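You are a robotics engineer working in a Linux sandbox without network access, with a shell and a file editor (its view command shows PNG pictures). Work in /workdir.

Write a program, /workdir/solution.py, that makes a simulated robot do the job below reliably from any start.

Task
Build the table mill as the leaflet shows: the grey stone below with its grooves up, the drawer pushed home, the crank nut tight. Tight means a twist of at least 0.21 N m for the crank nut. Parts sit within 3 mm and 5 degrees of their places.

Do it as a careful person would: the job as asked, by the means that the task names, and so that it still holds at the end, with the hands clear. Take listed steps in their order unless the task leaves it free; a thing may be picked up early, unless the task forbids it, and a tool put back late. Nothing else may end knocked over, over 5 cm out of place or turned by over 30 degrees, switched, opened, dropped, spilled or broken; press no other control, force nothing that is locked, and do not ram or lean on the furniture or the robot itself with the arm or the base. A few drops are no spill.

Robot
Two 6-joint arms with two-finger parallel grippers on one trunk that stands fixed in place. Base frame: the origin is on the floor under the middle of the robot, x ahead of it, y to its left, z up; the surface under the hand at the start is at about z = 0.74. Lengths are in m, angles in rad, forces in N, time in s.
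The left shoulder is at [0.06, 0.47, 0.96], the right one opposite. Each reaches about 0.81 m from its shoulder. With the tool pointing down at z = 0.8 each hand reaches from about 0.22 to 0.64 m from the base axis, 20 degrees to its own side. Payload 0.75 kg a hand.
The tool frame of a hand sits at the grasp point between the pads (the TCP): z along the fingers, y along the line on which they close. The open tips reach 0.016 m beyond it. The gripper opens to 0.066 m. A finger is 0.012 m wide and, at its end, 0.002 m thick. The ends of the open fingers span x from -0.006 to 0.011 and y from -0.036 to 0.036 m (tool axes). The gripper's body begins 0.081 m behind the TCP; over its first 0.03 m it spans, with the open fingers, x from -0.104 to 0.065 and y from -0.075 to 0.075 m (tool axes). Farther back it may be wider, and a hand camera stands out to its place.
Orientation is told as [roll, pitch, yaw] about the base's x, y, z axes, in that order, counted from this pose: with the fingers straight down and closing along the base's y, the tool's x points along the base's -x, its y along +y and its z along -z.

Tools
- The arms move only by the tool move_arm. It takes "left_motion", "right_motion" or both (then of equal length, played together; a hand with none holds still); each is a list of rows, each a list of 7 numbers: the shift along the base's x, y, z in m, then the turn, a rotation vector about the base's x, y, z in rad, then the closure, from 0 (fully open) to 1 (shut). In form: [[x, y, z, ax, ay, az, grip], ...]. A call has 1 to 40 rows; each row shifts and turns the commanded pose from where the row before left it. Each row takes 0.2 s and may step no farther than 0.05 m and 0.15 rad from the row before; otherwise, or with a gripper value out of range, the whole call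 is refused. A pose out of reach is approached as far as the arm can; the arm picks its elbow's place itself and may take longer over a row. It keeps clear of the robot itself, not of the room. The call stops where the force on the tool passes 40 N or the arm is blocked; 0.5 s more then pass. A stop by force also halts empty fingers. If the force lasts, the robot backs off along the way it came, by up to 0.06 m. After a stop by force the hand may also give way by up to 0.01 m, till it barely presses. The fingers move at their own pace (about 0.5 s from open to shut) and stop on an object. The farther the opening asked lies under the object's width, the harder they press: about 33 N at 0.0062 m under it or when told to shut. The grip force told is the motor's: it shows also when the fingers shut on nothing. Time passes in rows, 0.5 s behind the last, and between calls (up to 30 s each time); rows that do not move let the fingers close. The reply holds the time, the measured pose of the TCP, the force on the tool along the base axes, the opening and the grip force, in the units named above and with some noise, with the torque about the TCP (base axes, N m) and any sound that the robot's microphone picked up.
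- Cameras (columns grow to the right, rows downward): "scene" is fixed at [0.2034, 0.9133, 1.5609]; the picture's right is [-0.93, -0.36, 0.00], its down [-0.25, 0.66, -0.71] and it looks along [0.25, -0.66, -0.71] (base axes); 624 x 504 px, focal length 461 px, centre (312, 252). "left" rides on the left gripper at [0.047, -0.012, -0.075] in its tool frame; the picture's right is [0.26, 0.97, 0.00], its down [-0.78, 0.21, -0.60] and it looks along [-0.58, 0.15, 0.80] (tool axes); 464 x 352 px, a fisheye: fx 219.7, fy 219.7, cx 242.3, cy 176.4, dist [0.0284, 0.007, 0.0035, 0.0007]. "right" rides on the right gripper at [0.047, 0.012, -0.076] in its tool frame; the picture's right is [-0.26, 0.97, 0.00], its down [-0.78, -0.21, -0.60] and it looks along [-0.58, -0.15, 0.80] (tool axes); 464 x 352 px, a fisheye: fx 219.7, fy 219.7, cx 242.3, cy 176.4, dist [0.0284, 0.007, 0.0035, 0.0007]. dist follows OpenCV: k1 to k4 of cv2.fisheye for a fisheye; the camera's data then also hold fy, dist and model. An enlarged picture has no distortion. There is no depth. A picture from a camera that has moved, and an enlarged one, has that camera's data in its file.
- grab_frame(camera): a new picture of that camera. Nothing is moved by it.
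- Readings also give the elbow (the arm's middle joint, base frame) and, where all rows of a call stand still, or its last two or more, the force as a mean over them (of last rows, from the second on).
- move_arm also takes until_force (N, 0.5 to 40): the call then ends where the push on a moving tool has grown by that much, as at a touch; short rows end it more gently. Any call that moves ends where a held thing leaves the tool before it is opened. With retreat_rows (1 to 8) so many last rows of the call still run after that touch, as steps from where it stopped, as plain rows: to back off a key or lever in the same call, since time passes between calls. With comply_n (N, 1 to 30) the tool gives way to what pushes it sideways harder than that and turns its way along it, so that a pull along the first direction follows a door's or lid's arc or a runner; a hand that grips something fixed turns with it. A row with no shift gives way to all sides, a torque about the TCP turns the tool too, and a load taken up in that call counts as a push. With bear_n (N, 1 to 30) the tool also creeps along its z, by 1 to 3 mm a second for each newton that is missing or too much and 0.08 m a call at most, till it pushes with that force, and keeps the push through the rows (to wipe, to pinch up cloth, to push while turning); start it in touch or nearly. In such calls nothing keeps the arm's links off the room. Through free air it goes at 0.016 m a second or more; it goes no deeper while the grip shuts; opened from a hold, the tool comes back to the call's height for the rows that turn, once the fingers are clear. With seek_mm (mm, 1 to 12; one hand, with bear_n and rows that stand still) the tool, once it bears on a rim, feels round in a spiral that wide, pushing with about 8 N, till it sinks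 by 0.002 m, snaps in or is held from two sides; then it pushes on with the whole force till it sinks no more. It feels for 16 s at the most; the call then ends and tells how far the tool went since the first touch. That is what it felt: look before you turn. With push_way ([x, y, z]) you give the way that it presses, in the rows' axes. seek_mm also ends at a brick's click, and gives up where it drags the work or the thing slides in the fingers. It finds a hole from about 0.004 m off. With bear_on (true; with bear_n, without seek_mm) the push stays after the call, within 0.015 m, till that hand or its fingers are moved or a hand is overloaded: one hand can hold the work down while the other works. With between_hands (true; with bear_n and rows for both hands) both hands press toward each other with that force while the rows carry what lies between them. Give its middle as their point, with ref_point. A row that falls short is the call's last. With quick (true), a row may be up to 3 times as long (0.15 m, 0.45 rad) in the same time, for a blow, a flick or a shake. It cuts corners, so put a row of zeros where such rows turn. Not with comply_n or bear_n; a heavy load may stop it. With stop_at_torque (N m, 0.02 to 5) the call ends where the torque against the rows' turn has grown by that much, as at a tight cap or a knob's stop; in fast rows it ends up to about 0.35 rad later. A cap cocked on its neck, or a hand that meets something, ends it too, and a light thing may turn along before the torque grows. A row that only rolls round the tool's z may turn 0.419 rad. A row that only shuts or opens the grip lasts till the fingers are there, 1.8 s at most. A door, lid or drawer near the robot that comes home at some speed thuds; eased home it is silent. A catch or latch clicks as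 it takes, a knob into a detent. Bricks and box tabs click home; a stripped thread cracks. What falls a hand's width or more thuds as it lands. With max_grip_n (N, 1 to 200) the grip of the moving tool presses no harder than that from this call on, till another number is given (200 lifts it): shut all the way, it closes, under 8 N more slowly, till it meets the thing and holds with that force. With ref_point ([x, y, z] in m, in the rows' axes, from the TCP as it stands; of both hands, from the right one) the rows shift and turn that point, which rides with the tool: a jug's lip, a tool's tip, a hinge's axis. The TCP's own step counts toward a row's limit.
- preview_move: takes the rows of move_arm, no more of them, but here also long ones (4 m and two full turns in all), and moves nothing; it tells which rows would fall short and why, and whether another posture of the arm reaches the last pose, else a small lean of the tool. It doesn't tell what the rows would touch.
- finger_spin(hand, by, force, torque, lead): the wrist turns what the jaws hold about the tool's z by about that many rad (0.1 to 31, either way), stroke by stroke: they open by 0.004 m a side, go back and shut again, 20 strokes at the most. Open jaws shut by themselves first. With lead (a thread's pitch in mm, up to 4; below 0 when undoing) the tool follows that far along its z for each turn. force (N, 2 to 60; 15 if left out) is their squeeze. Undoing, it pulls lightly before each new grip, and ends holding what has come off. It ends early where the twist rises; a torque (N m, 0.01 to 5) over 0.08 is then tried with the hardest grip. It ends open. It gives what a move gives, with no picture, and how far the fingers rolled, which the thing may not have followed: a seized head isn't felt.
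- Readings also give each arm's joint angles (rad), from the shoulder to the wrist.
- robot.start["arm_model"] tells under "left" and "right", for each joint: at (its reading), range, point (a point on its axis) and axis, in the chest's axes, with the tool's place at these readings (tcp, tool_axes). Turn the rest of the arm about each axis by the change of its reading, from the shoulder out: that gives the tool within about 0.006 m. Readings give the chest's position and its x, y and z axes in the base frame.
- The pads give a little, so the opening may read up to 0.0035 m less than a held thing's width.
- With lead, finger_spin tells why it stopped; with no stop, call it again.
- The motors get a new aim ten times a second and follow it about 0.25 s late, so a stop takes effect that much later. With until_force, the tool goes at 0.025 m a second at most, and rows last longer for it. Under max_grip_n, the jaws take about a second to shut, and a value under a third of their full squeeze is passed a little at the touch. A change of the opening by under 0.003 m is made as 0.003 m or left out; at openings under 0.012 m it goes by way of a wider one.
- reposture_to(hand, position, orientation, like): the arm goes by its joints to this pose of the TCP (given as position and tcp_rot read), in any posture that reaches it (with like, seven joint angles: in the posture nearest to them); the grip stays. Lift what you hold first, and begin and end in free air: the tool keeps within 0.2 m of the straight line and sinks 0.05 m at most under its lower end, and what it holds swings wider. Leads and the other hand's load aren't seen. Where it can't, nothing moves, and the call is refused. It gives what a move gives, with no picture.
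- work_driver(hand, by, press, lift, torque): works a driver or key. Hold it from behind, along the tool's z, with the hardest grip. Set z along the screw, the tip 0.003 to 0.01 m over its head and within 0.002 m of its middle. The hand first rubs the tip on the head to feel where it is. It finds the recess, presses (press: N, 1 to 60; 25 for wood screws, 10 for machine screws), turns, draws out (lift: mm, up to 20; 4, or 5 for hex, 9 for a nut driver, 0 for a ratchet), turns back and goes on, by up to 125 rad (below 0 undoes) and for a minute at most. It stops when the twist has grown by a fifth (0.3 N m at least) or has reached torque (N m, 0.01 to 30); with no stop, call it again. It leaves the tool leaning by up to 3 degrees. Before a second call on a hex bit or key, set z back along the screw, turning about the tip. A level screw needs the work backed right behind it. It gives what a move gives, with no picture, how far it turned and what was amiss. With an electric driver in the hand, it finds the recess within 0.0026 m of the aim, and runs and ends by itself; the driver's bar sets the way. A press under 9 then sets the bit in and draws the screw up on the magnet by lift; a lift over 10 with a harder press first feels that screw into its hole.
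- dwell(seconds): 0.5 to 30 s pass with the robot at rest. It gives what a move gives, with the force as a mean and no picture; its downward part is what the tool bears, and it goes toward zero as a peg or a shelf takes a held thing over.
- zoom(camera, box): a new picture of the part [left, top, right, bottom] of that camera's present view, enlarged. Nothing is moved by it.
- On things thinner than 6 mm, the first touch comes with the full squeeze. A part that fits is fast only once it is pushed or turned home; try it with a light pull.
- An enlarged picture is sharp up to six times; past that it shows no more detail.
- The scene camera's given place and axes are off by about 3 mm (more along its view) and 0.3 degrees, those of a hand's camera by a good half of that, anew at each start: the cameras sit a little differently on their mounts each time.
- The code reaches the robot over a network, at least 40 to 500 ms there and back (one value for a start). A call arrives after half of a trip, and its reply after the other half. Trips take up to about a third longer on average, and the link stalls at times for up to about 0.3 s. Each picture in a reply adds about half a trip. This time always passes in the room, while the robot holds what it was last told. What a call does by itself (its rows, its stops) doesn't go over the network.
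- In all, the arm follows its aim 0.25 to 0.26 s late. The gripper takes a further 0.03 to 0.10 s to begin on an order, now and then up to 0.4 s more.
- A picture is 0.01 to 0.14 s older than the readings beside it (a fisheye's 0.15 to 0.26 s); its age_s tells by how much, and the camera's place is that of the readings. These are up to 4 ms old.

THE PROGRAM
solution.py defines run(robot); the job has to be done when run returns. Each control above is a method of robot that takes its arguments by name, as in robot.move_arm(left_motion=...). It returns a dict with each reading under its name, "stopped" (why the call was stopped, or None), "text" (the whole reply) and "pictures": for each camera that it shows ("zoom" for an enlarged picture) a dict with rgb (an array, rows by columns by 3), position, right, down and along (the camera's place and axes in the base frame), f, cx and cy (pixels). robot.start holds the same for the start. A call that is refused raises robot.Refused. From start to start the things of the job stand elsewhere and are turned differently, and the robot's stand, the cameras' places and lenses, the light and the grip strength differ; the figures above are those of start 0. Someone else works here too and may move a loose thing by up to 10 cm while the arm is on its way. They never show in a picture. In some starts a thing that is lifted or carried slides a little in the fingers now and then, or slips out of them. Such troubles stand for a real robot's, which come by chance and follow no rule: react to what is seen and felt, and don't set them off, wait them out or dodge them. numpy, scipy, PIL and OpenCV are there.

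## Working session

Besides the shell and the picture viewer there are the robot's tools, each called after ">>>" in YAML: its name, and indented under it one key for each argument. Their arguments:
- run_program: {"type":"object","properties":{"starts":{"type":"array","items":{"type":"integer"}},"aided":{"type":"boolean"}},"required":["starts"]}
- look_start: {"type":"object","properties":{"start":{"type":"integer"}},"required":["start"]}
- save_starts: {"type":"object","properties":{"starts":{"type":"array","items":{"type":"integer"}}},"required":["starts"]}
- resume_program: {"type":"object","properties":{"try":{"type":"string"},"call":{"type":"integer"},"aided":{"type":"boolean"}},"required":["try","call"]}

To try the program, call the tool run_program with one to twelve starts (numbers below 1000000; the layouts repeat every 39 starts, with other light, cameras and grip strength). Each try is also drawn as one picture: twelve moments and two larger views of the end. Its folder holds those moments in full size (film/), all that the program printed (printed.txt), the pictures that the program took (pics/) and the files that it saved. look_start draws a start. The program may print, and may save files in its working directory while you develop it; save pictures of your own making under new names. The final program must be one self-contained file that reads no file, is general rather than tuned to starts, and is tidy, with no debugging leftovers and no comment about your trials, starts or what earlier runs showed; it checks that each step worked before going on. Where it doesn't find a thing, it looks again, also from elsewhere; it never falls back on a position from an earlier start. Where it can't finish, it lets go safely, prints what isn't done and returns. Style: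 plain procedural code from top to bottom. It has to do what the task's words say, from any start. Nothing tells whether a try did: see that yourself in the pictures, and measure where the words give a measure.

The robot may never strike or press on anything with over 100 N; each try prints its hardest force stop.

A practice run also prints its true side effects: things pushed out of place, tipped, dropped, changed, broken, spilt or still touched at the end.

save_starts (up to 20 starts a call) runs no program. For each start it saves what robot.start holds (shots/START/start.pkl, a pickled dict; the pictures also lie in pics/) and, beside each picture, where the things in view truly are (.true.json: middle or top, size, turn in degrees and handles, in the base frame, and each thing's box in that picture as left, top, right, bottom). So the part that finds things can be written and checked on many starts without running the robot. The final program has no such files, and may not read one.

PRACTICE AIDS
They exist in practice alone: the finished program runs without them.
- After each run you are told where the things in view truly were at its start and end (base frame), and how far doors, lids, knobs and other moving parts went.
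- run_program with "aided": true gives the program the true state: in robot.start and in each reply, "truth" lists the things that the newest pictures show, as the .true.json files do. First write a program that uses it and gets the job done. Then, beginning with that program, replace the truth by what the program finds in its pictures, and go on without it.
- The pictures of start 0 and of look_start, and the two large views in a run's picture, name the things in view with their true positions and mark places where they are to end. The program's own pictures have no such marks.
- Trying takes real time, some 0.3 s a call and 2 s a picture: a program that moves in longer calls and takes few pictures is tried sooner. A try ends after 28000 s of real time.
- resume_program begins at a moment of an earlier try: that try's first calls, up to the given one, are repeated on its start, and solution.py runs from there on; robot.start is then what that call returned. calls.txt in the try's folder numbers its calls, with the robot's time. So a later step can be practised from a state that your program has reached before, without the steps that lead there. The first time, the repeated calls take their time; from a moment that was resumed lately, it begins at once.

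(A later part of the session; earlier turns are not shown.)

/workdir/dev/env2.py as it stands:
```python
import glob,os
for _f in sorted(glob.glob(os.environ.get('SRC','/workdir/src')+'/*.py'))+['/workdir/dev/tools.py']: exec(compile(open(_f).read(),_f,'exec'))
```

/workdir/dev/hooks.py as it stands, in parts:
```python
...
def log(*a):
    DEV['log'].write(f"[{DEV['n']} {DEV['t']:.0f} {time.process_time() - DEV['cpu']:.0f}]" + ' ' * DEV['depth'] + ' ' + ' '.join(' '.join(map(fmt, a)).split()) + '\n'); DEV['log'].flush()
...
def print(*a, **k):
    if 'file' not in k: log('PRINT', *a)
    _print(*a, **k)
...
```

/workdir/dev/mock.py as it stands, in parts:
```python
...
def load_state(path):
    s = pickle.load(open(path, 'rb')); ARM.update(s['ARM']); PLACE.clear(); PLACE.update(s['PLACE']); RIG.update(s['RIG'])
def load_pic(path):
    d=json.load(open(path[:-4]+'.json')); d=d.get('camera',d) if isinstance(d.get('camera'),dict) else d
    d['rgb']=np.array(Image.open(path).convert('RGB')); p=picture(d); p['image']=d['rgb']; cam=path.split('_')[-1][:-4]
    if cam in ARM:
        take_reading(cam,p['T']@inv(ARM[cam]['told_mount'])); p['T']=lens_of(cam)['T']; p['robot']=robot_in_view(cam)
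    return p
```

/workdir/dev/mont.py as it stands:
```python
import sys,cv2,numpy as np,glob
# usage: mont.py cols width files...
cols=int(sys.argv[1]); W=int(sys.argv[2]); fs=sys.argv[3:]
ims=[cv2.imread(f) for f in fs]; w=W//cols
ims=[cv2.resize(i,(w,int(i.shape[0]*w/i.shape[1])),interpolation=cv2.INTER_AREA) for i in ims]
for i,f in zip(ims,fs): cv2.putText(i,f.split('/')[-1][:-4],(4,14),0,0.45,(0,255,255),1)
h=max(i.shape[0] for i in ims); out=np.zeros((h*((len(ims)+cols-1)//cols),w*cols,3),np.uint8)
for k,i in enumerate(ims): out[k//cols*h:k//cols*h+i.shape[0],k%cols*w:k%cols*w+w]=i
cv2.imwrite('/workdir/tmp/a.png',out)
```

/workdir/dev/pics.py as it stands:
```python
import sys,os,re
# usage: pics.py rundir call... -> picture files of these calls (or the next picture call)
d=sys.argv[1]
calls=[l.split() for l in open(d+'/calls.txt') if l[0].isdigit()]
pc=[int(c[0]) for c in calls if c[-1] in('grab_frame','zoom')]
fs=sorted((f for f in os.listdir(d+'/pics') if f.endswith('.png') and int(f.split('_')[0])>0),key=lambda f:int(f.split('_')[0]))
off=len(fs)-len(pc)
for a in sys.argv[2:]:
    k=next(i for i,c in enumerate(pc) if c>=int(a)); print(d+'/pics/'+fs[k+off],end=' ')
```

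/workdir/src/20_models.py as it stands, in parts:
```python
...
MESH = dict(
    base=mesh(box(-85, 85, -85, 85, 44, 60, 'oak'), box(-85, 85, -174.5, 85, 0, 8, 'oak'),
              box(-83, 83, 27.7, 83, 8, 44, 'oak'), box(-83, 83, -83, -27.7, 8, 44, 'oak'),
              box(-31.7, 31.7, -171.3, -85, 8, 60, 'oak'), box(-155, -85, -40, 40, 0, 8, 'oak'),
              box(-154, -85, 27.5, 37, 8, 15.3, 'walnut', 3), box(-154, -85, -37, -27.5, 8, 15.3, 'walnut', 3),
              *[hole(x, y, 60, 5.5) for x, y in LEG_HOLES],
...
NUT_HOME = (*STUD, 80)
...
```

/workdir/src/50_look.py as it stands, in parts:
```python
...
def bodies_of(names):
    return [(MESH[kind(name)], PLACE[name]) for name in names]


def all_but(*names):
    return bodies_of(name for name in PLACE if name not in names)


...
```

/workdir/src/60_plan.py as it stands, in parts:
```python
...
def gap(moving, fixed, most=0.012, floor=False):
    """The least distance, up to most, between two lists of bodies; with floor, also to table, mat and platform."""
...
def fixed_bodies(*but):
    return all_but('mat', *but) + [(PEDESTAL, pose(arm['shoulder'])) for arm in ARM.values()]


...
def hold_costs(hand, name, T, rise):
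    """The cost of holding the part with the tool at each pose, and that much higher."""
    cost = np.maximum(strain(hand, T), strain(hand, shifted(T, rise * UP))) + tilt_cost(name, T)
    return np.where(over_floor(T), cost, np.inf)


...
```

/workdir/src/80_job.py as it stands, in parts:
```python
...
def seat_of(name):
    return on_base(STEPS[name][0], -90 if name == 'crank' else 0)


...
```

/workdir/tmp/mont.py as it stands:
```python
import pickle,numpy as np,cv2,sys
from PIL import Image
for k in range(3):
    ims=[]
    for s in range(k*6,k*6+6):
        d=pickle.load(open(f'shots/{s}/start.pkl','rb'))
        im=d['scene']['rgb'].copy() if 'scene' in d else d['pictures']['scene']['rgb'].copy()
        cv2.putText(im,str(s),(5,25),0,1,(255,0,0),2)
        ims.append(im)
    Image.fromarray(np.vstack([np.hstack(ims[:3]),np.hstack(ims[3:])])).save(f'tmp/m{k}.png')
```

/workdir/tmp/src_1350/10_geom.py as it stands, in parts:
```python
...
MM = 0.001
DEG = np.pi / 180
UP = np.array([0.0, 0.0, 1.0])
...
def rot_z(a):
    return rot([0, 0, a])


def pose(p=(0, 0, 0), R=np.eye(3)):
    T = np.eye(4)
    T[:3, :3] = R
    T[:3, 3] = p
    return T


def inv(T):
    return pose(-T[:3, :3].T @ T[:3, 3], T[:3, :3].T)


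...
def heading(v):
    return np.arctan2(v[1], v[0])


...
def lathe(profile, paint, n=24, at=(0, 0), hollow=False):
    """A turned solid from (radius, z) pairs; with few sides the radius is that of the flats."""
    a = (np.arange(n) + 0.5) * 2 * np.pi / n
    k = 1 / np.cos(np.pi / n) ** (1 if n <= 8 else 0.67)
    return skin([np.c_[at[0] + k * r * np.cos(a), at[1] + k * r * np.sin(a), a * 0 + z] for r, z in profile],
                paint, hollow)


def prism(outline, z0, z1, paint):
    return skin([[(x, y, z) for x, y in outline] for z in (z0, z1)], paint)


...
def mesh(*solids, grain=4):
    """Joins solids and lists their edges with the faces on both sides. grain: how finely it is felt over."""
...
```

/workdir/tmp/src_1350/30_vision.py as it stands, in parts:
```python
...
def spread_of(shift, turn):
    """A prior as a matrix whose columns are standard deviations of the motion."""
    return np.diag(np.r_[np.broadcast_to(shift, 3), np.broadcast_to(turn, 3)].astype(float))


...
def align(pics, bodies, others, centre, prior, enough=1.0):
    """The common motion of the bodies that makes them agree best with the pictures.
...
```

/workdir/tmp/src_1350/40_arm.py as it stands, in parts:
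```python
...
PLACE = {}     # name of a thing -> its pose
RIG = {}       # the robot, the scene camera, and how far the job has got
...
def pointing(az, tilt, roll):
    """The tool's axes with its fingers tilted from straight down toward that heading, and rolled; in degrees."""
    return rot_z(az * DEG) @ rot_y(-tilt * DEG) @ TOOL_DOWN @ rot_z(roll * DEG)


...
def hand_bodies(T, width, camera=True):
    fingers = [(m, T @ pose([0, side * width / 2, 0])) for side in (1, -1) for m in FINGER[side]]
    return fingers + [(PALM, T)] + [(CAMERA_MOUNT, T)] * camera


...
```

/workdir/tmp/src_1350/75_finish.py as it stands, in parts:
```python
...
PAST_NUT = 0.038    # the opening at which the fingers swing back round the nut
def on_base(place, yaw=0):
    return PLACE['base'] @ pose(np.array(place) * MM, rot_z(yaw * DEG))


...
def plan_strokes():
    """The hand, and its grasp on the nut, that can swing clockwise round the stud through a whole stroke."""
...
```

```bash
cd /workdir; export OMP_NUM_THREADS=1 OPENBLAS_NUM_THREADS=1; cat > tmp/cy.py <<'E'
exec(open('/workdir/dev/mock.py').read())
import subprocess,re
np.set_printoptions(precision=1)
for run in sys.argv[1:]:
    run='runs/'+run
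    L=open(run+'/log.txt').read().split('\n')
    i=next(k for k,l in enumerate(L) if '> tighten' in l); n0=int(L[i].split()[0][1:])
    load_state(f'{run}/dbg/state_{n0}.pkl')
    calls=[int(l.split()[0][1:]) for l in L[i-1:] if 'check_base' in l][:40]
    fs=subprocess.run(['python3','dev/pics.py',run]+[str(c) for c in calls],capture_output=True,text=True).stdout.split()
    print(run,RIG['scene']['T'][:3,3].round(2),[l for l in L if 'plan_strokes' in l][0].split(']')[1])
    out=[]
    for c,f in zip(calls,fs):
        p=load_pic(f); p['T']=RIG['scene']['T']; p['robot']=[]
        best=[]
        for a in range(-40,41,10):
            T=seat_of('crank')@pose([0,0,0],rot_z(a*DEG))
            fit=align([p],[(MESH['crank'],T)],all_but('crank'),T[:3,3],spread_of([.5*MM,.5*MM,.5*MM],[0,0,.08]),0)
            best.append((fit['support'],fit['score'],fit['count'],np.degrees(heading((inv(seat_of('crank'))@fit['motion']@T)[:3,0]))))
        b=max(best); out.append(f"{c}:{b[3]:.1f}({b[1]:.2f}/{b[2]})")
    print(' '.join(out))
E
python3 tmp/cy.py 047_start67 047_start69
```

```text
runs/047_start67 [0.1 1.  1.5]   plan_strokes (0) right tilt 29 az 68 camz -0.48
1149:-1.3(0.38/80) 1152:-1.4(0.47/80) 1156:-1.3(0.34/80) 1165:-1.3(0.30/80) 1183:-1.3(0.29/79) 1201:-1.2(0.28/80) 1219:-1.1(0.26/81) 1237:-1.1(0.26/81) 1255:-36.5(0.22/87) 1273:13.4(0.54/50) 1291:-37.0(0.31/86) 1309:-36.7(0.30/87) 1327:13.9(0.51/49) 1345:-37.0(0.31/86) 1363:14.0(0.51/49) 1369:14.2(0.51/47) 1381:-36.7(0.26/87)
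runs/047_start69 [0.1 0.9 1.5]   plan_strokes (0) right tilt 32 az 68 camz -0.53
1149:1.0(0.44/89) 1152:1.0(0.50/86) 1157:0.9(0.40/85) 1167:0.9(0.40/89) 1185:0.8(0.40/84) 1203:1.0(0.40/90) 1221:0.9(0.39/86) 1239:1.1(0.36/88) 1257:1.0(0.40/89) 1275:1.1(0.35/88) 1293:1.1(0.38/89) 1311:9.0(0.41/76) 1329:9.6(0.46/78) 1347:24.8(0.50/55) 1365:30.4(0.52/54) 1371:30.8(0.56/51) 1385:30.8(0.45/50) 1401:30.6(0.56/54) 1407:30.9(0.56/55) 1438:30.6(0.58/52) 1469:30.6(0.58/52) 1506:30.6(0.57/53) 1545:30.9(0.58/52) 1581:30.6(0.58/52) 1618:30.6(0.56/54) 1657:30.9(0.58/52)
```

```bash
cd /workdir; python3 dev/mont.py 3 1500 $(python3 dev/pics.py runs/047_start67 1238 1256 1274 1237 1255 1273); i=$(grep -n "> tighten" runs/047_start69/log.txt | head -1 | cut -d: -f1); tail -n +$i runs/047_start69/log.txt | grep "swing\|OFF" | awk '{n=substr($1,2)+0; if (n>1270 && n<1372) print}' | cut -c1-120
```

```text
[1272 1651 285]  swing 8 az 24 TZ 0.14 w 29.3 g 5.5 [-3.8 -0.7 27.8] [-10.5 -11.7 0]
[1274 1656 285]  swing 8 az 68 TZ -0.14 w 38.2 g 0.1 [-2.1 -3.1 23.9] [-12 -9.5 0.8]
[1276 1656 286]  OFF nut [-0.4 -0.6 -3.7 0 0] yaw 5.1 free
[1278 1661 286]  swing 8 az 24 TZ 0.18 w 25.8 g 6.0 [-4 -1.1 24] [-8.5 -10 0.1]
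[1280 1664 286]  swing 8 az 69 TZ -0.11 w 37.9 g 0.0 [-3 -3.1 26.1] [-12.3 -9.7 0.5]
[1282 1669 286]  swing 8 az 24 TZ 0.16 w 28.5 g 5.7 [-4.7 -1.2 26.1] [-8.5 -10 -0.1]
[1284 1674 286]  swing 8 az 68 TZ -0.11 w 38.4 g 0.1 [-0.1 -2.5 27.3] [-12.3 -9.6 0.9]
[1286 1678 286]  swing 8 az 24 TZ -0.0 w 28.2 g 5.0 [-3.6 -0.7 27.6] [-5.5 -5.7 1.5]
[1288 1682 286]  swing 8 az 69 TZ -0.09 w 38.1 g 0.0 [-4 -3.7 24.3] [-12.1 -9.4 0.8]
[1290 1687 286]  swing 8 az 24 TZ 0.14 w 25.8 g 5.5 [-4.3 -1.2 23.6] [-9.9 -12.3 -0.3]
[1292 1691 286]  swing 8 az 68 TZ -0.08 w 37.8 g 0.1 [-1.2 0 30] [-12.6 -9.9 0.8]
[1294 1691 287]  OFF nut [-0.4 -0.6 -4.3 0 0] yaw 26.5 free
[1296 1696 287]  swing 8 az 25 TZ 0.15 w 25.8 g 7.2 [-3 -0.6 28.7] [-8 -9.3 -0.1]
[1298 1700 287]  swing 8 az 68 TZ -0.08 w 37.8 g 0.1 [-0.5 -6.8 20.9] [-7.4 -5.9 1.1]
[1300 1704 287]  swing 8 az 23 TZ 0.13 w 25.8 g 6.4 [-4.3 -0.8 22.8] [-10.3 -10.7 0.1]
[1302 1708 287]  swing 8 az 66 TZ -0.15 w 37.8 g 0.2 [2.2 -2.8 30.5] [-12.6 -9.4 0.7]
[1304 1712 287]  swing 8 az 24 TZ 0.18 w 25.8 g 6.8 [-2.6 -0.3 28.8] [-8.7 -9.1 -0.1]
[1306 1716 287]  swing 8 az 69 TZ -0.17 w 37.8 g 0.1 [0.7 -6.8 24.2] [-11.9 -9.3 0.9]
[1308 1721 287]  swing 8 az 25 TZ 0.15 w 28.6 g 4.4 [-3.7 -1.3 24.9] [-10.2 -10.1 0.1]
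[1310 1725 287]  swing 8 az 67 TZ -0.17 w 38.6 g 0.1 [0.8 -5.2 25.6] [-12.3 -9.8 0.2]
[1312 1725 288]  OFF nut [0 -0.5 -5.2 0 0] yaw -22.4 free
[1314 1730 288]  swing 8 az 24 TZ 0.14 w 29.3 g 5.9 [-4.6 -1.1 27.2] [-10.8 -11 1.1]
[1316 1735 288]  swing 8 az 68 TZ -0.08 w 38.2 g 0.1 [-2.2 -2.9 24.9] [-11.3 -9.2 0.8]
[1318 1739 288]  swing 8 az 24 TZ 0.16 w 25.8 g 5.5 [-3.9 -0.9 24.8] [-9.3 -10.4 0.3]
[1320 1743 288]  swing 8 az 68 TZ -0.09 w 37.8 g 0.0 [-3.5 -2.7 27.7] [-12 -10 0.7]
[1322 1747 288]  swing 8 az 24 TZ 0.16 w 25.8 g 5.3 [-5.3 -1.6 26.8] [-9.3 -11.2 0.3]
[1324 1752 288]  swing 8 az 69 TZ -0.03 w 37.8 g 0.1 [-3.2 -0.1 26.3] [-12.4 -9.6 0.9]
[1326 1756 288]  swing 8 az 24 TZ 0.19 w 25.8 g 6.6 [-4.6 -1.2 25.9] [-9.3 -11 0.2]
[1328 1760 288]  swing 8 az 68 TZ -0.13 w 37.8 g 0.1 [-2.7 -3.7 26] [-12.1 -9.6 0.7]
[1330 1760 288]  OFF nut [-0.1 -0.4 -6 0 0] yaw 27.7 free
[1332 1765 288]  swing 8 az 24 TZ 0.1 w 28.5 g 5.9 [-3.3 -0.7 27.2] [-9.4 -9.8 0.7]
[1334 1769 288]  swing 8 az 69 TZ -0.1 w 38.6 g 0.1 [-2.6 -4.9 23] [-12.2 -9.9 1.3]
[1336 1773 289]  swing 8 az 24 TZ 0.14 w 28.2 g 4.2 [-4.7 -1.2 24.2] [-11.5 -11.9 0.1]
[1338 1777 289]  swing 8 az 68 TZ -0.14 w 38.2 g 0.1 [0.8 -3.2 28.7] [-11.9 -9.9 0.5]
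[1340 1782 289]  swing 8 az 25 TZ 0.15 w 25.8 g 6.3 [-1.5 0.1 29.4] [-9.8 -9.1 0.9]
[1342 1786 289]  swing 8 az 69 TZ -0.15 w 37.8 g 0.1 [-1.9 -6.3 21.6] [-12.1 -9.7 0.8]
[1344 1790 289]  swing 8 az 24 TZ 0.16 w 27.2 g 5.8 [-6 -2.2 22.6] [-10.8 -10.9 0.2]
[1346 1794 289]  swing 8 az 66 TZ -0.14 w 38.2 g 0.1 [1.6 -2.5 29.7] [-12.3 -9.7 0.5]
[1348 1794 289]  OFF nut [0.2 -0.5 -6.3 0 0] yaw 27.9 free
[1350 1798 289]  swing 8 az 24 TZ 0.13 w 28.5 g 5.7 [-2.1 -0.2 30.4] [-8.8 -8.3 0.3]
[1352 1802 289]  swing 8 az 69 TZ -0.19 w 38.6 g 0.0 [-4 -6.4 21.7] [-11.9 -9.2 1]
[1354 1807 289]  swing 8 az 24 TZ 0.15 w 25.8 g 5.9 [-4.9 -1.4 22.8] [-12 -12.2 0]
[1356 1811 289]  swing 8 az 68 TZ -0.08 w 37.8 g 0.0 [-2 -2.5 29.3] [-12.3 -9.6 0.5]
[1358 1815 289]  swing 8 az 25 TZ 0.13 w 26.7 g 4.6 [-3.2 -0.8 27.9] [-9.6 -10.1 0.6]
[1360 1819 289]  swing 8 az 68 TZ -0.1 w 37.6 g 0.0 [-1 -2.2 24.6] [-12.6 -9.7 0.9]
[1362 1824 289]  swing 8 az 24 TZ 0.13 w 29.3 g 5.5 [-5.8 -1.5 24.8] [-10.3 -10.7 0.5]
[1364 1828 289]  swing 8 az 67 TZ -0.13 w 38.2 g 0.1 [0.3 -3.7 26.2] [-11.9 -9.6 0.7]
[1366 1828 290]  OFF nut [0.2 -0.5 -6.7 0 0] yaw 8.6 free
[1368 1833 290]  swing 8 az 24 TZ 0.17 w 29.6 g 5.9 [-5.8 -1.5 25.5] [-11.5 -11 0.5]
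[1370 1837 290]  swing 8 az 68 TZ -0.13 w 37.6 g 0.0 [-0.1 -6.1 25.4] [-12.3 -9.6 0.9]
```

View /workdir/tmp/a.png

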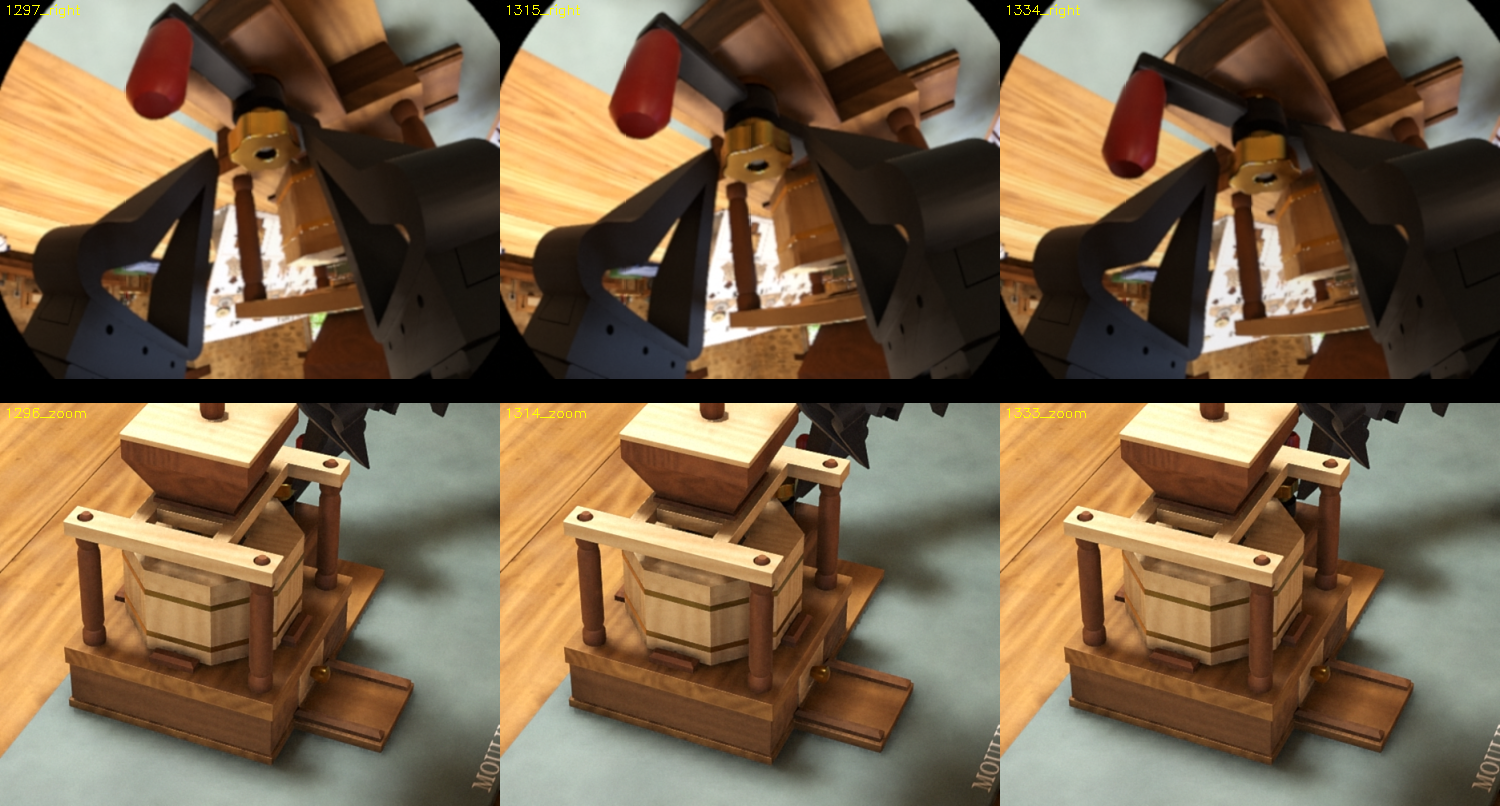

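```bash
cd /workdir; export OMP_NUM_THREADS=1 OPENBLAS_NUM_THREADS=1; sed -n 1,140p src/60_plan.py; cat > tmp/cg.py <<'E'
exec(open('/workdir/dev/mock.py').read())
np.set_printoptions(precision=1)
parts=dict(handle=mesh(lathe([(7.8, 8), (7.8, 43), (5.3, 46)], 'red', 16, (53, 0))),weight=mesh(prism([(-10, 7.5), (-37.6, 18.4), (-43.6, 0), (-37.6, -18.4), (-10, -7.5)], 0.5, 13.7, 'iron')))
for run in sorted(glob.glob('runs/04[67]_start*')):
    L=open(run+'/log.txt').read().split('\n')
    i=next((k for k,l in enumerate(L) if '> tighten' in l),None)
    if i is None: continue
    n0=int(L[i].split()[0][1:])
    load_state(f'{run}/dbg/state_{n0}.pkl')
    hand,G,away=plan_strokes()
    print(run[5:],hand,'tilt',round(np.degrees(np.arccos(-G[2,2]))),'az',round(np.degrees(heading(G[:3,2]))),'camz',G[2,0].round(2),end=' ')
    for n,m in parts.items():
        g=np.array([[gap([b],[(m,PLACE['crank'])],0.03) for b in hand_bodies(on_base(NUT_HOME,-a)@G,PAST_NUT)] for a in range(0,45,4)])*1e3
        print(n,g.min(0),end=' ')
    print()
E
python3 tmp/cg.py
```

```text
# ---------------------------------------------------------------- room and reach

LEAST = np.array([-2.2, -1.2, 0.50, -2.6, 0.15, -2.95])
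MOST = np.array([2.2, 1.19, 2.85, 2.6, 2.12, 2.95])
EASE = np.array([0.2, 0.1, 0.15, 0.3, 0.12, 0.15])      # how far from its limits a joint is at ease
BACK_OFF = 0.045


def tree(m):
    if 'tree' not in m:
        m['tree'] = cKDTree(dots(m, 0.375 * m['grain']))
    return m['tree']


def off_platform(points):
    """How far the points are from the robot's own platform, less the margin that the arms keep from it."""
    out = points[..., [0, 2]] - [0.18, 0.83]
    return norm(np.maximum(out, 0)) - 0.014


def gap(moving, fixed, most=0.012, floor=False):
    """The least distance, up to most, between two lists of bodies; with floor, also to table, mat and platform."""
    points = [apply(T, dots(m, m['grain'])) for m, T in moving]
    sizes = [np.full(len(p), 0.4 * m['grain'] - 0.5 * MM) for p, (m, _) in zip(points, moving)]
    centres = np.array([apply(T, m['centre']) for m, T in moving])
    radii = np.array([m['radius'] for m, _ in moving])
    if floor:
        for p, size in zip(points, sizes):
            if p[:, 2].min() < MAT_TOP + most + size[0]:
                under = np.hypot(p[:, 2] - MAT_TOP, norm(beyond_mat(p)))
                most = min(most, np.minimum(under, p[:, 2] - TABLE_TOP).min() - size[0])
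            most = min(most, off_platform(p).min())
    for m, T in fixed:
        near = np.nonzero(norm(centres - apply(T, m['centre'])) < radii + m['radius'] + most)[0]
        if len(near) and most > 0:
            p = (np.concatenate([points[i] for i in near]) - T[:3, 3]) @ T[:3, :3]
            size = np.concatenate([sizes[i] for i in near])
            close = (np.abs(p - m['centre']) - m['half']).max(1) < most + size
            if close.any():
                distance = tree(m).query(p[close], distance_upper_bound=most + size[close].max())[0]
                most = min(most, (distance - size[close]).min())
    return most


def fixed_bodies(*but):
    return all_but('mat', *but) + [(PEDESTAL, pose(arm['shoulder'])) for arm in ARM.values()]


def strain(hand, T):
    """How awkward it is for the arm to hold each pose; infinite where it can't."""
    q = joints_for(hand, T)
    room = np.minimum(q - LEAST, MOST - q)
    cost = 5 * np.exp(-np.abs(room) / EASE).sum(-1) + 0.1 * q[..., 3] ** 2 + 0.02 * q[..., 5] ** 2
    return np.where((room > 0).all(-1), cost, np.inf)


def cheapest(costs, check, tries):
    """The option with the least sum of its cost and of what check(index) adds, which is dear to ask.
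    check returns a cost and a result; so does this. After setbacks the choice is varied by RIG['whim']."""
    ranks = costs + RIG['whim'] * np.random.default_rng(round(10 * RIG['whim'])).random(costs.shape)
    least, best = np.inf, (np.inf, None)
    for i in np.argsort(ranks, axis=None)[:tries]:
        if ranks.flat[i] >= least - 0.15:
            break
        more, result = check(*np.unravel_index(i, costs.shape))
        if ranks.flat[i] + more < least:
            least, best = ranks.flat[i] + more, (costs.flat[i] + more, result)
    return best


def tightness(distance):
    return 6 * np.exp(-distance / (2.5 * MM)) if distance > 1.2 * MM else np.inf


# ---------------------------------------------------------------- grasps

def twins(name):
    """The turns that leave a part looking the same."""
    fold = FOLD[kind(name)]
    return np.array([pose(R=rot_z(2 * np.pi * k / fold)) for k in range(fold)])


def jaw_range(points, side, half):
    """How far in and out one finger can go from this half opening, and how far up it it first touches."""
    x, y, up = points[:, 0] / MM, side * points[:, 1] / MM, 16 - points[:, 2] / MM
    on = (up > 0) & (up < 97) & (x > np.maximum(-1.6 - 0.365 * up, -28)) & (x < np.minimum(8.5 + 0.22 * up, 29))
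    inner, outer = y[on] - np.minimum(0.1 * up[on], 6), y[on] - np.minimum(1 + 0.47 * up[on], 27)
    within = outer < half
    if not within.any():
        return np.inf, 0, 0
    first = np.where(within, inner, -np.inf).argmax()
    return inner[first], outer[~within].min(initial=33), up[on][first]


def grasps(name):
    """The ways to hold a part: the tool's pose in the part's frame, the width, the opening, and a cost."""
    m = MESH[kind(name)]
    if 'grasps' in m:
        return m['grasps']
    found = []
    for centre, heading_, width, depth, cost in PINCHES[kind(name)]:
        centre = np.array(centre) * MM
        points = tree(m).data[norm(tree(m).data - centre) < 0.105]
        y = rot_z(heading_ * DEG)[:, 0]
        for angle in np.arange(-180, 180, 7.5) * DEG:
            for closing in (y, -y):
                z = rot(y * angle) @ -UP
                G = pose(centre, np.c_[np.cross(closing, z), closing, z]) @ pose([-2.5 * MM, 0, (depth - 16) * MM])
                local = apply(inv(G), points)
                (a, a_out, a_up), (b, b_out, b_up) = [jaw_range(local, side, width / 2 + 3) for side in (1, -1)]
                spare = min(a_out - a, b_out - b)
                if abs(a + b - width) > 3.5 or max(a_up, b_up) > 26 or spare < 3.5:
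                    continue
                G = G @ pose([0, (a - b) / 2 * MM, 0])
                opening = (a + b + 2 * min(0.55 * spare if spare < 12 else spare, 7)) * MM
                if gap(hand_bodies(G, opening)[4:], [(m, np.eye(4))]) > 4 * MM:
                    found.append((G, (a + b) * MM, opening, cost + 4 * np.exp(-spare / 3)))
    m['grasps'] = dict(zip(('G', 'width', 'opening', 'cost'), map(np.array, zip(*found))))
    return m['grasps']


def alike(name, i):
    """Which grasps are much the same as grasp i."""
    G = grasps(name)['G']
    off = G - twins(name)[:, None] @ G[i]
    return ((norm(off[..., :3, 3]) < 0.014) & (norm(off[..., :3, 2]) < 0.3) & (norm(off[..., :3, 0]) < 1)).any(0)


def tilt_cost(name, T):
    return (6.0 if name in HEAVY else 1.0) * np.arccos(np.clip(-T[..., 2, 2], -1, 1)) ** 2


def over_floor(T):
    """Whether the hand, roughly, stays off the table and the platform at each pose."""
    corners = np.array([(x, side * y, z) for x, y, z in ((3, 2, 16), (65, 24, -70), (-105, 23, -81), (0, 76, -81))
                        for side in (-1, 1)]) * MM
    points = np.swapaxes(T[..., :3, :3] @ corners.T + T[..., :3, 3:], -1, -2)
    return np.minimum(points[..., 2] - TABLE_TOP, off_platform(points)).min(-1) > 1 * MM
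046_start41 right tilt 29 az 72 camz -0.48 handle [30.  30.   4.1  8.1 30.  30. ] weight [ 8.1 30.  20.  30.  30.  30. ] 
046_start44 right tilt 26 az 72 camz -0.44 handle [30.  30.   4.3  9.6 30.  30. ] weight [ 7.9 30.  21.  30.  30.  30. ] 
046_start46 right tilt 29 az 72 camz -0.48 handle [30.  30.   4.   8.2 30.  30. ] weight [ 8.2 30.  19.8 30.  30.  30. ] 
046_start52 right tilt 29 az 72 camz -0.48 handle [30.  30.   3.6  8.1 30.  30. ] weight [ 8.2 30.  20.  30.  30.  30. ] 
046_start54 right tilt 29 az 72 camz -0.48 handle [30.  30.   3.5  8.  30.  30. ] weight [ 8.  30.  20.6 30.  30.  30. ] 
046_start56 right tilt 32 az 68 camz -0.53 handle [30.  30.   3.   6.4 30.  30. ] weight [ 7.7 30.  20.8 30.  30.  30. ] 
046_start57 right tilt 29 az 72 camz -0.48 handle [30.  30.   3.5  7.8 30.  30. ] weight [ 7.9 30.  20.3 30.  30.  30. ] 
046_start59 right tilt 32 az 68 camz -0.53 handle [30.  30.   2.6  6.3 30.  30. ] weight [ 7.5 30.  21.2 30.  30.  30. ] 
047_start60 right tilt 29 az 72 camz -0.48 handle [30.  30.   3.5  7.9 30.  30. ] weight [ 8.  30.  20.3 30.  30.  30. ] 
047_start63 right tilt 29 az 72 camz -0.48 handle [30.  30.   3.5  7.7 30.  30. ] weight [ 8.  30.  20.5 30.  30.  30. ] 
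047_start64 right tilt 29 az 72 camz -0.48 handle [30.  30.   3.9  8.1 30.  30. ] weight [ 8.  30.  20.3 30.  30.  30. ] 
047_start67 right tilt 29 az 68 camz -0.48 handle [30.  30.   3.   7.8 30.  30. ] weight [ 7.9 30.  20.9 30.  30.  30. ] 
047_start68 right tilt 32 az 68 camz -0.53 handle [30.  30.   2.6  6.4 30.  30. ] weight [ 7.6 30.  20.9 30.  30.  30. ] 
047_start69 right tilt 32 az 68 camz -0.53 handle [30.  30.   2.7  6.6 30.  30. ] weight [ 7.8 30.  20.9 30.  30.  30. ] 
047_start72 right tilt 32 az 68 camz -0.53 handle [30.  30.   2.7  6.4 30.  30. ] weight [ 7.9 30.  21.3 30.  30.  30. ] 
047_start74 right tilt 29 az 72 camz -0.48 handle [30.  30.   3.5  8.4 30.  30. ] weight [ 8.3 30.  20.9 30.  30.  30. ] 
047_start75 right tilt 29 az 72 camz -0.48 handle [30.  30.   3.9  7.9 30.  30. ] weight [ 7.8 30.  20.4 30.  30.  30. ] 
047_start76 right tilt 29 az 72 camz -0.48 handle [30.  30.   3.6  8.3 30.  30. ] weight [ 8.5 30.  20.6 30.  30.  30. ] 
047_start77 right tilt 29 az 72 camz -0.48 handle [30.  30.   4.2  8.4 30.  30. ] weight [ 8.4 30.  20.1 30.  30.  30. ] 
```

```bash
cd /workdir; export OMP_NUM_THREADS=1 OPENBLAS_NUM_THREADS=1; cat > tmp/cg2.py <<'E'
exec(open('/workdir/dev/mock.py').read())
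np.set_printoptions(precision=0,linewidth=220,suppress=True)
load_state('runs/047_start67/dbg/state_1150.pkl')
PLACE['crank']=seat_of('crank')
azs=np.arange(100,-24,-4); print('az       ',azs.astype(float))
for roll in (0,180):
  for tilt in (17,20,23,26,29,32,35,38):
    T=np.array([on_base(NUT_HOME)@pose(14.5 * MM * UP, pointing(az, tilt, roll)) @ pose([-2.5 * MM, 0, -12 * MM]) for az in azs])
    print(roll,tilt,'crank',np.array([gap(hand_bodies(t,PAST_NUT),bodies_of(['crank']),0.03) for t in T])*1e3)
    print(roll,tilt,'other',np.array([gap(hand_bodies(t,PAST_NUT),fixed_bodies('crank','nut'),0.03) for t in T])*1e3)
    print(roll,tilt,'cost ',np.minimum(hold_costs('right','nut',T,0.008),99))
E
python3 tmp/cg2.py; sed -n 140,215p src/60_plan.py
```

```text
az        [100.  96.  92.  88.  84.  80.  76.  72.  68.  64.  60.  56.  52.  48.  44.  40.  36.  32.  28.  24.  20.  16.  12.   8.   4.   0.  -4.  -8. -12. -16. -20.]
0 17 crank [11. 11. 11. 11. 11. 11. 11. 11. 11. 11. 11. 11. 11. 11. 11. 11. 10.  9.  9.  9.  9.  9.  9.  9.  9.  9.  9.  9.  9.  9.  9.]
0 17 other [11. 13. 14. 14. 13. 11. 11. 10. 10. 11. 12. 13. 14. 13. 11.  9.  9.  6.  4.  2. -1. -3. -3. -3. -3. -3. -2. -3. -2. -3. -2.]
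0 17 cost  [99. 99. 99. 99. 99. 99. 99. 99. 99. 99. 99. 99. 99. 99. 99. 99. 99. 99. 99. 99. 99. 99. 99. 99. 99. 99. 99. 99. 99. 99. 99.]
0 20 crank [10. 10. 10. 10. 10. 10. 10. 10. 10. 10. 11. 10. 10. 11. 10. 10.  8.  8.  8.  8.  9.  9.  9.  9.  9.  9.  9.  9.  9.  9.  9.]
0 20 other [15. 15. 15. 15. 15. 15. 15. 15. 15. 15. 15. 15. 15. 15. 12. 10.  9.  7.  4.  2. -0. -3. -3. -3. -3. -3. -3. -3. -3. -3. -3.]
0 20 cost  [99. 99. 99. 99. 99. 99. 99. 99. 99. 99. 99. 99. 99. 99. 99. 99. 99. 99. 99. 99. 99. 99. 99. 99. 99. 99. 99. 99. 99. 99. 99.]
0 23 crank [10. 10. 10. 10. 10. 10. 10. 10. 10. 10. 10. 10. 10. 10. 10.  8.  7.  7.  7.  8.  8.  9.  8.  9.  8.  8.  9.  8.  8.  9.  9.]
0 23 other [15. 15. 15. 15. 15. 15. 15. 15. 15. 15. 15. 15. 15. 15. 14. 12. 10.  8.  5.  2. -1. -2. -3. -1. -3. -2. -3. -3. -3. -3. -3.]
0 23 cost  [99. 99. 99. 99. 99. 99. 99. 99. 99. 99. 99. 99. 99. 99. 99. 99. 99. 99. 99. 99. 99. 99. 99. 99. 99. 99. 99. 99. 99. 99. 99.]
0 26 crank [10. 10. 10. 10. 10. 10. 10. 10. 10. 10. 10. 10. 10. 10.  8.  6.  6.  6.  6.  7.  8.  8.  8.  8.  8.  8.  8.  8.  8.  8.  8.]
0 26 other [15. 15. 15. 15. 15. 15. 15. 15. 15. 15. 15. 15. 15. 15. 15. 13. 11.  9.  6.  2. -0. -3. -3. -3. -2. -3. -3. -3. -3. -3. -3.]
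0 26 cost  [99. 99. 99. 99. 99. 99. 99. 99. 99.  6.  4.  4.  3.  3.  3.  3.  4.  4.  5.  7. 99. 99. 99. 99. 99. 99. 99. 99. 99. 99. 99.]
0 29 crank [10. 10. 10. 10. 10. 10. 10. 10. 10. 10. 10. 10. 10.  8.  6.  5.  4.  5.  5.  7.  8.  8.  8.  8.  8.  8.  8.  8.  8.  8.  8.]
0 29 other [15. 15. 15. 15. 15. 15. 15. 15. 15. 15. 15. 15. 15. 15. 15. 15. 12.  9.  7.  3. -1. -3. -2. -3. -3. -2. -3. -3. -3. -3. -3.]
0 29 cost  [99. 99. 99. 99. 99. 99.  6.  4.  3.  2.  2.  2.  2.  2.  2.  2.  2.  2.  2.  3.  4.  5. 99. 99. 99. 99. 99. 99. 99. 99. 99.]
0 32 crank [10. 10. 10. 10. 10. 10. 10. 10. 10.  9.  9.  8.  8.  6.  4.  3.  3.  3.  5.  6.  8.  8.  8.  8.  8.  8.  8.  8.  8.  8.  8.]
0 32 other [15. 15. 15. 15. 15. 15. 15. 15. 15. 15. 15. 15. 15. 15. 15. 15. 13. 10.  7.  4. -0. -3. -1. -3. -3. -3. -3. -1. -3. -3. -3.]
0 32 cost  [99. 99. 99. 99.  7.  4.  3.  2.  2.  1.  1.  1.  1.  1.  1.  1.  1.  1.  1.  2.  2.  3.  4.  6. 99. 99. 99. 99. 99. 99. 99.]
0 35 crank [10. 10. 10. 10. 10. 10. 10.  9.  8.  7.  7.  6.  5.  4.  3.  2.  2.  3.  4.  6.  8.  8.  8.  8.  8.  8.  8.  8.  8.  8.  8.]
0 35 other [15. 15. 15. 15. 15. 15. 15. 15. 15. 15. 15. 15. 15. 15. 15. 15. 15. 11.  8.  5.  1. -3. -2. -3. -3. -3. -2. -3. -0. -0. -3.]
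0 35 cost  [99. 99. 99.  7.  4.  2.  2.  1.  1.  1.  1.  1.  1.  1.  1.  1.  1.  1.  1.  1.  1.  2.  2.  3.  6. 99. 99. 99. 99. 99. 99.]
0 38 crank [9. 9. 9. 9. 9. 9. 8. 6. 5. 5. 4. 4. 3. 3. 1. 0. 0. 1. 4. 6. 8. 8. 8. 8. 8. 8. 8. 8. 8. 8. 8.]
0 38 other [15. 15. 15. 15. 15. 15. 15. 15. 15. 15. 15. 15. 15. 15. 15. 15. 15. 12.  8.  5.  3. -2. -1. -3. -3. -3. -3. -3. -3. -3. -3.]
0 38 cost  [99. 99.  8.  4.  2.  2.  1.  1.  1.  1.  1.  1.  1.  1.  1.  1.  1.  1.  1.  1.  1.  1.  2.  2.  3.  6. 99. 99. 99. 99. 99.]
180 17 crank [11. 11. 11. 11. 11. 11. 11. 11. 11. 11. 11. 11. 11. 11.  9.  8.  7.  7.  7.  8. 10.  9. 10.  9.  9. 10.  9.  9. 10. 10. 10.]
180 17 other [15. 15. 15. 15. 15. 15. 15. 15. 15. 15. 15. 15. 15. 15. 13. 10.  8.  6.  4.  2. -1. -2. -3. -2. -3. -2. -3. -3. -3. -3. -3.]
180 17 cost  [99. 99. 99. 99. 99. 99. 99. 99. 99. 99. 99. 99. 99. 99. 99. 99. 99. 99. 99. 99. 99. 99. 99. 99. 99. 99. 99. 99. 99. 99. 99.]
180 20 crank [11. 11. 11. 11. 11. 11. 11. 11. 11. 11. 11. 11. 11.  9.  7.  6.  6.  6.  7.  8.  9.  9.  9.  9.  9.  9.  9.  9.  9.  9.  9.]
180 20 other [15. 15. 15. 15. 15. 15. 15. 15. 15. 15. 15. 15. 15. 15. 15. 11.  9.  7.  4.  2. -0. -3. -3. -2. -2. -3. -3. -3. -3. -3. -3.]
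180 20 cost  [99. 99. 99. 99. 99. 99. 99. 99. 99. 99. 99. 99. 99. 99. 99. 99. 99. 99. 99. 99. 99. 99. 99. 99. 99. 99. 99. 99. 99. 99. 99.]
180 23 crank [11. 11. 11. 11. 11. 11. 11. 11. 11. 11. 11. 10.  9.  8.  6.  5.  4.  5.  6.  7.  9.  9.  9.  9.  9.  9.  9.  9.  9.  9.  9.]
180 23 other [15. 15. 15. 15. 15. 15. 15. 15. 15. 15. 15. 15. 15. 15. 15. 13. 10.  7.  5.  2. -1. -3. -3. -2. -3. -1. -3. -3. -3. -3. -3.]
180 23 cost  [99. 99. 99. 99. 99. 99. 99. 99. 99. 99. 99. 99. 99. 99. 99. 99. 99. 99. 99. 99. 99. 99. 99. 99. 99. 99. 99. 99. 99. 99. 99.]
180 26 crank [11. 11. 11. 11. 11. 11. 11. 11. 11. 10.  9.  8.  7.  6.  4.  3.  3.  4.  5.  7.  9.  9.  9.  9.  9.  9.  9.  9.  9.  9.  9.]
180 26 other [15. 15. 15. 15. 15. 15. 15. 15. 15. 15. 15. 15. 15. 15. 15. 15. 12.  8.  5.  2. -0. -3. -3. -3. -3. -3. -3. -3. -3. -3. -3.]
180 26 cost  [99. 99. 99. 99. 99. 99. 99.  7.  5.  4.  5.  6. 99. 99. 99. 99.  7.  5.  5.  5.  6. 99. 99. 99. 99. 99. 99. 99. 99. 99. 99.]
180 29 crank [10. 11. 10. 10. 11. 10. 10. 10.  9.  8.  7.  6.  5.  4.  2.  1.  2.  3.  4.  7.  8.  9.  9.  9.  9.  9.  9.  9.  9.  9.  9.]
180 29 other [15. 15. 15. 15. 15. 15. 15. 15. 15. 15. 15. 15. 15. 15. 15. 15. 13.  9.  6.  3. -1. -3. -3. -3. -3. -3. -3. -2. -2. -3. -3.]
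180 29 cost  [99. 99. 99. 99. 99.  6.  4.  3.  3.  3.  3.  4.  6. 99. 99. 99.  6.  4.  3.  3.  3.  4.  6. 99. 99. 99. 99. 99. 99. 99. 99.]
180 32 crank [10. 10. 10. 10. 10. 10. 10.  8.  7.  5.  5.  4.  3.  2.  0.  0.  0.  2.  4.  6.  8.  9.  9.  9.  9.  9.  9.  9.  9.  9.  9.]
180 32 other [15. 15. 15. 15. 15. 15. 15. 15. 15. 15. 15. 15. 15. 15. 15. 15. 15. 11.  7.  3. -0. -3. -1. -2. -3. -3. -3. -3. -3. -2. -2.]
180 32 cost  [99. 99. 99. 99.  5.  3.  2.  2.  2.  2.  2.  3.  5. 99. 99. 99.  5.  3.  2.  2.  2.  2.  3.  4. 99. 99. 99. 99. 99. 99. 99.]
180 35 crank [10. 10. 10. 10. 10. 10.  8.  6.  4.  3.  2.  2.  1. -0.  0.  0. -0.  1.  4.  6.  8.  9.  9.  9.  9.  9.  9.  9.  9.  9.  9.]
180 35 other [15. 15. 15. 15. 15. 15. 15. 15. 15. 15. 15. 15. 15. 15. 15. 15. 15. 12.  8.  4.  0. -3. -2. -3. -3. -3. -3. -3. -3. -3. -3.]
180 35 cost  [99. 99. 99.  5.  3.  2.  2.  1.  1.  1.  2.  3.  5. 99. 99. 99.  4.  2.  2.  1.  1.  2.  2.  3.  4. 99. 99. 99. 99. 99. 99.]
180 38 crank [ 9. 10. 10. 10. 10.  9.  6.  4.  2.  1. -0. -0. -0. -0. -0.  0.  0.  1.  4.  6.  8.  9.  9.  9.  9.  9.  9.  9.  9.  9.  9.]
180 38 other [15. 15. 15. 15. 15. 15. 15. 15. 15. 15. 15. 15. 15. 15. 15. 15. 15. 14.  9.  5.  0. -2. -1. -3. -3. -3. -3. -2. -2. -3. -2.]
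180 38 cost  [99. 99.  6.  3.  2.  2.  1.  1.  1.  1.  1.  2.  4. 99. 99. 99.  3.  2.  1.  1.  1.  1.  2.  2.  3.  5. 99. 99. 99. 99. 99.]
    return np.minimum(points[..., 2] - TABLE_TOP, off_platform(points)).min(-1) > 1 * MM


def hold_costs(hand, name, T, rise):
    """The cost of holding the part with the tool at each pose, and that much higher."""
    cost = np.maximum(strain(hand, T), strain(hand, shifted(T, rise * UP))) + tilt_cost(name, T)
    return np.where(over_floor(T), cost, np.inf)


def way_out(hand, T, opening, part, others):
    """The best way for the open hand to leave T or come to it: a cost for its narrowness, and the shift."""
    fore = link_bodies(hand, joints_for(hand, T))[1:]
    here = gap(hand_bodies(T, opening) + fore, others, floor=True)
    best = np.inf, None
    for length, extra in ((BACK_OFF, 0), (1.7 * BACK_OFF, 4)):
        for away in length * np.array([unit(UP - T[:3, 2]), UP, -T[:3, 2]]):
            start = extra + 0.3 * strain(hand, shifted(T, away))
            cost, least, near = start + tightness(here), here, 2.5 * MM
            if cost < best[0] - 0.2 and gap(hand_bodies(shifted(T, away), opening), [part]) > 5 * MM:
                for share in (0.15, 0.4, 0.7, 1):
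                    if cost < best[0] - 0.2:
                        bodies = hand_bodies(shifted(T, share * away), opening)
                        least, near = gap(bodies, others, least, True), gap(bodies, [part], near)
                        cost = start + tightness(least) + min(tightness(near + 1 * MM) - tightness(3.5 * MM), 10)
                if cost < best[0] - 0.2:
                    best = cost, away
    return best


def hold_of(hand):
    return ARM[hand]['in_hand'], ARM[hand]['width']


def plan_setting(hand, name, seats, rise, hold=None):
    """How the hand can lower the part from that high onto one of the seats, and leave.
    hold: the part's pose in the hand and its width there, if not the present ones."""
    in_hand, width = hold or hold_of(hand)
    T = seats @ inv(in_hand)
    others = fixed_bodies(name)

    def check(k):
        part = MESH[kind(name)], seats[k]
        for spare in (0.011, 0.007, 0.004):
            opening = np.clip(width + spare, 0.0125, FULL_OPENING)
            if gap(hand_bodies(T[k], opening)[:4], others, 3 * MM) == 3 * MM:
                break
        cost, away = way_out(hand, T[k], opening, part, others)
        if cost < np.inf:
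            cost += tightness(min(gap(hand_bodies(shifted(T[k], share * rise * UP), width), others)
                                  for share in (0.3, 0.65, 1))) / 2
        return cost, dict(seat=seats[k], opening=opening, away=away)

    return cheapest(hold_costs(hand, name, T, rise), check, 8)


def finishing(name, seats, rise):
    """For each hand and grasp, the cost of setting the part on a seat: a lower bound, and a way to ask exactly."""
    g = grasps(name)
    bound = {hand: hold_costs(hand, name, seats[:, None] @ g['G'], rise).min(0) + g['cost'] for hand in ARM}
    known = {}

    def exactly(hand, i):
        if (hand, i) not in known:
            known[hand, i] = plan_setting(hand, name, seats, rise, (inv(g['G'][i]), g['width'][i]))[0] + g['cost'][i]
        return known[hand, i]

    return bound, exactly


def plan_taking(hand, name, i, at, others):
    """How the hand can take the part, which lies at that pose, with grasp i."""
    g = grasps(name)
    T = at @ twins(name) @ g['G'][i]

    def check(k):
        cost, away = way_out(hand, T[k], g['opening'][i], (MESH[kind(name)], at), others)
```

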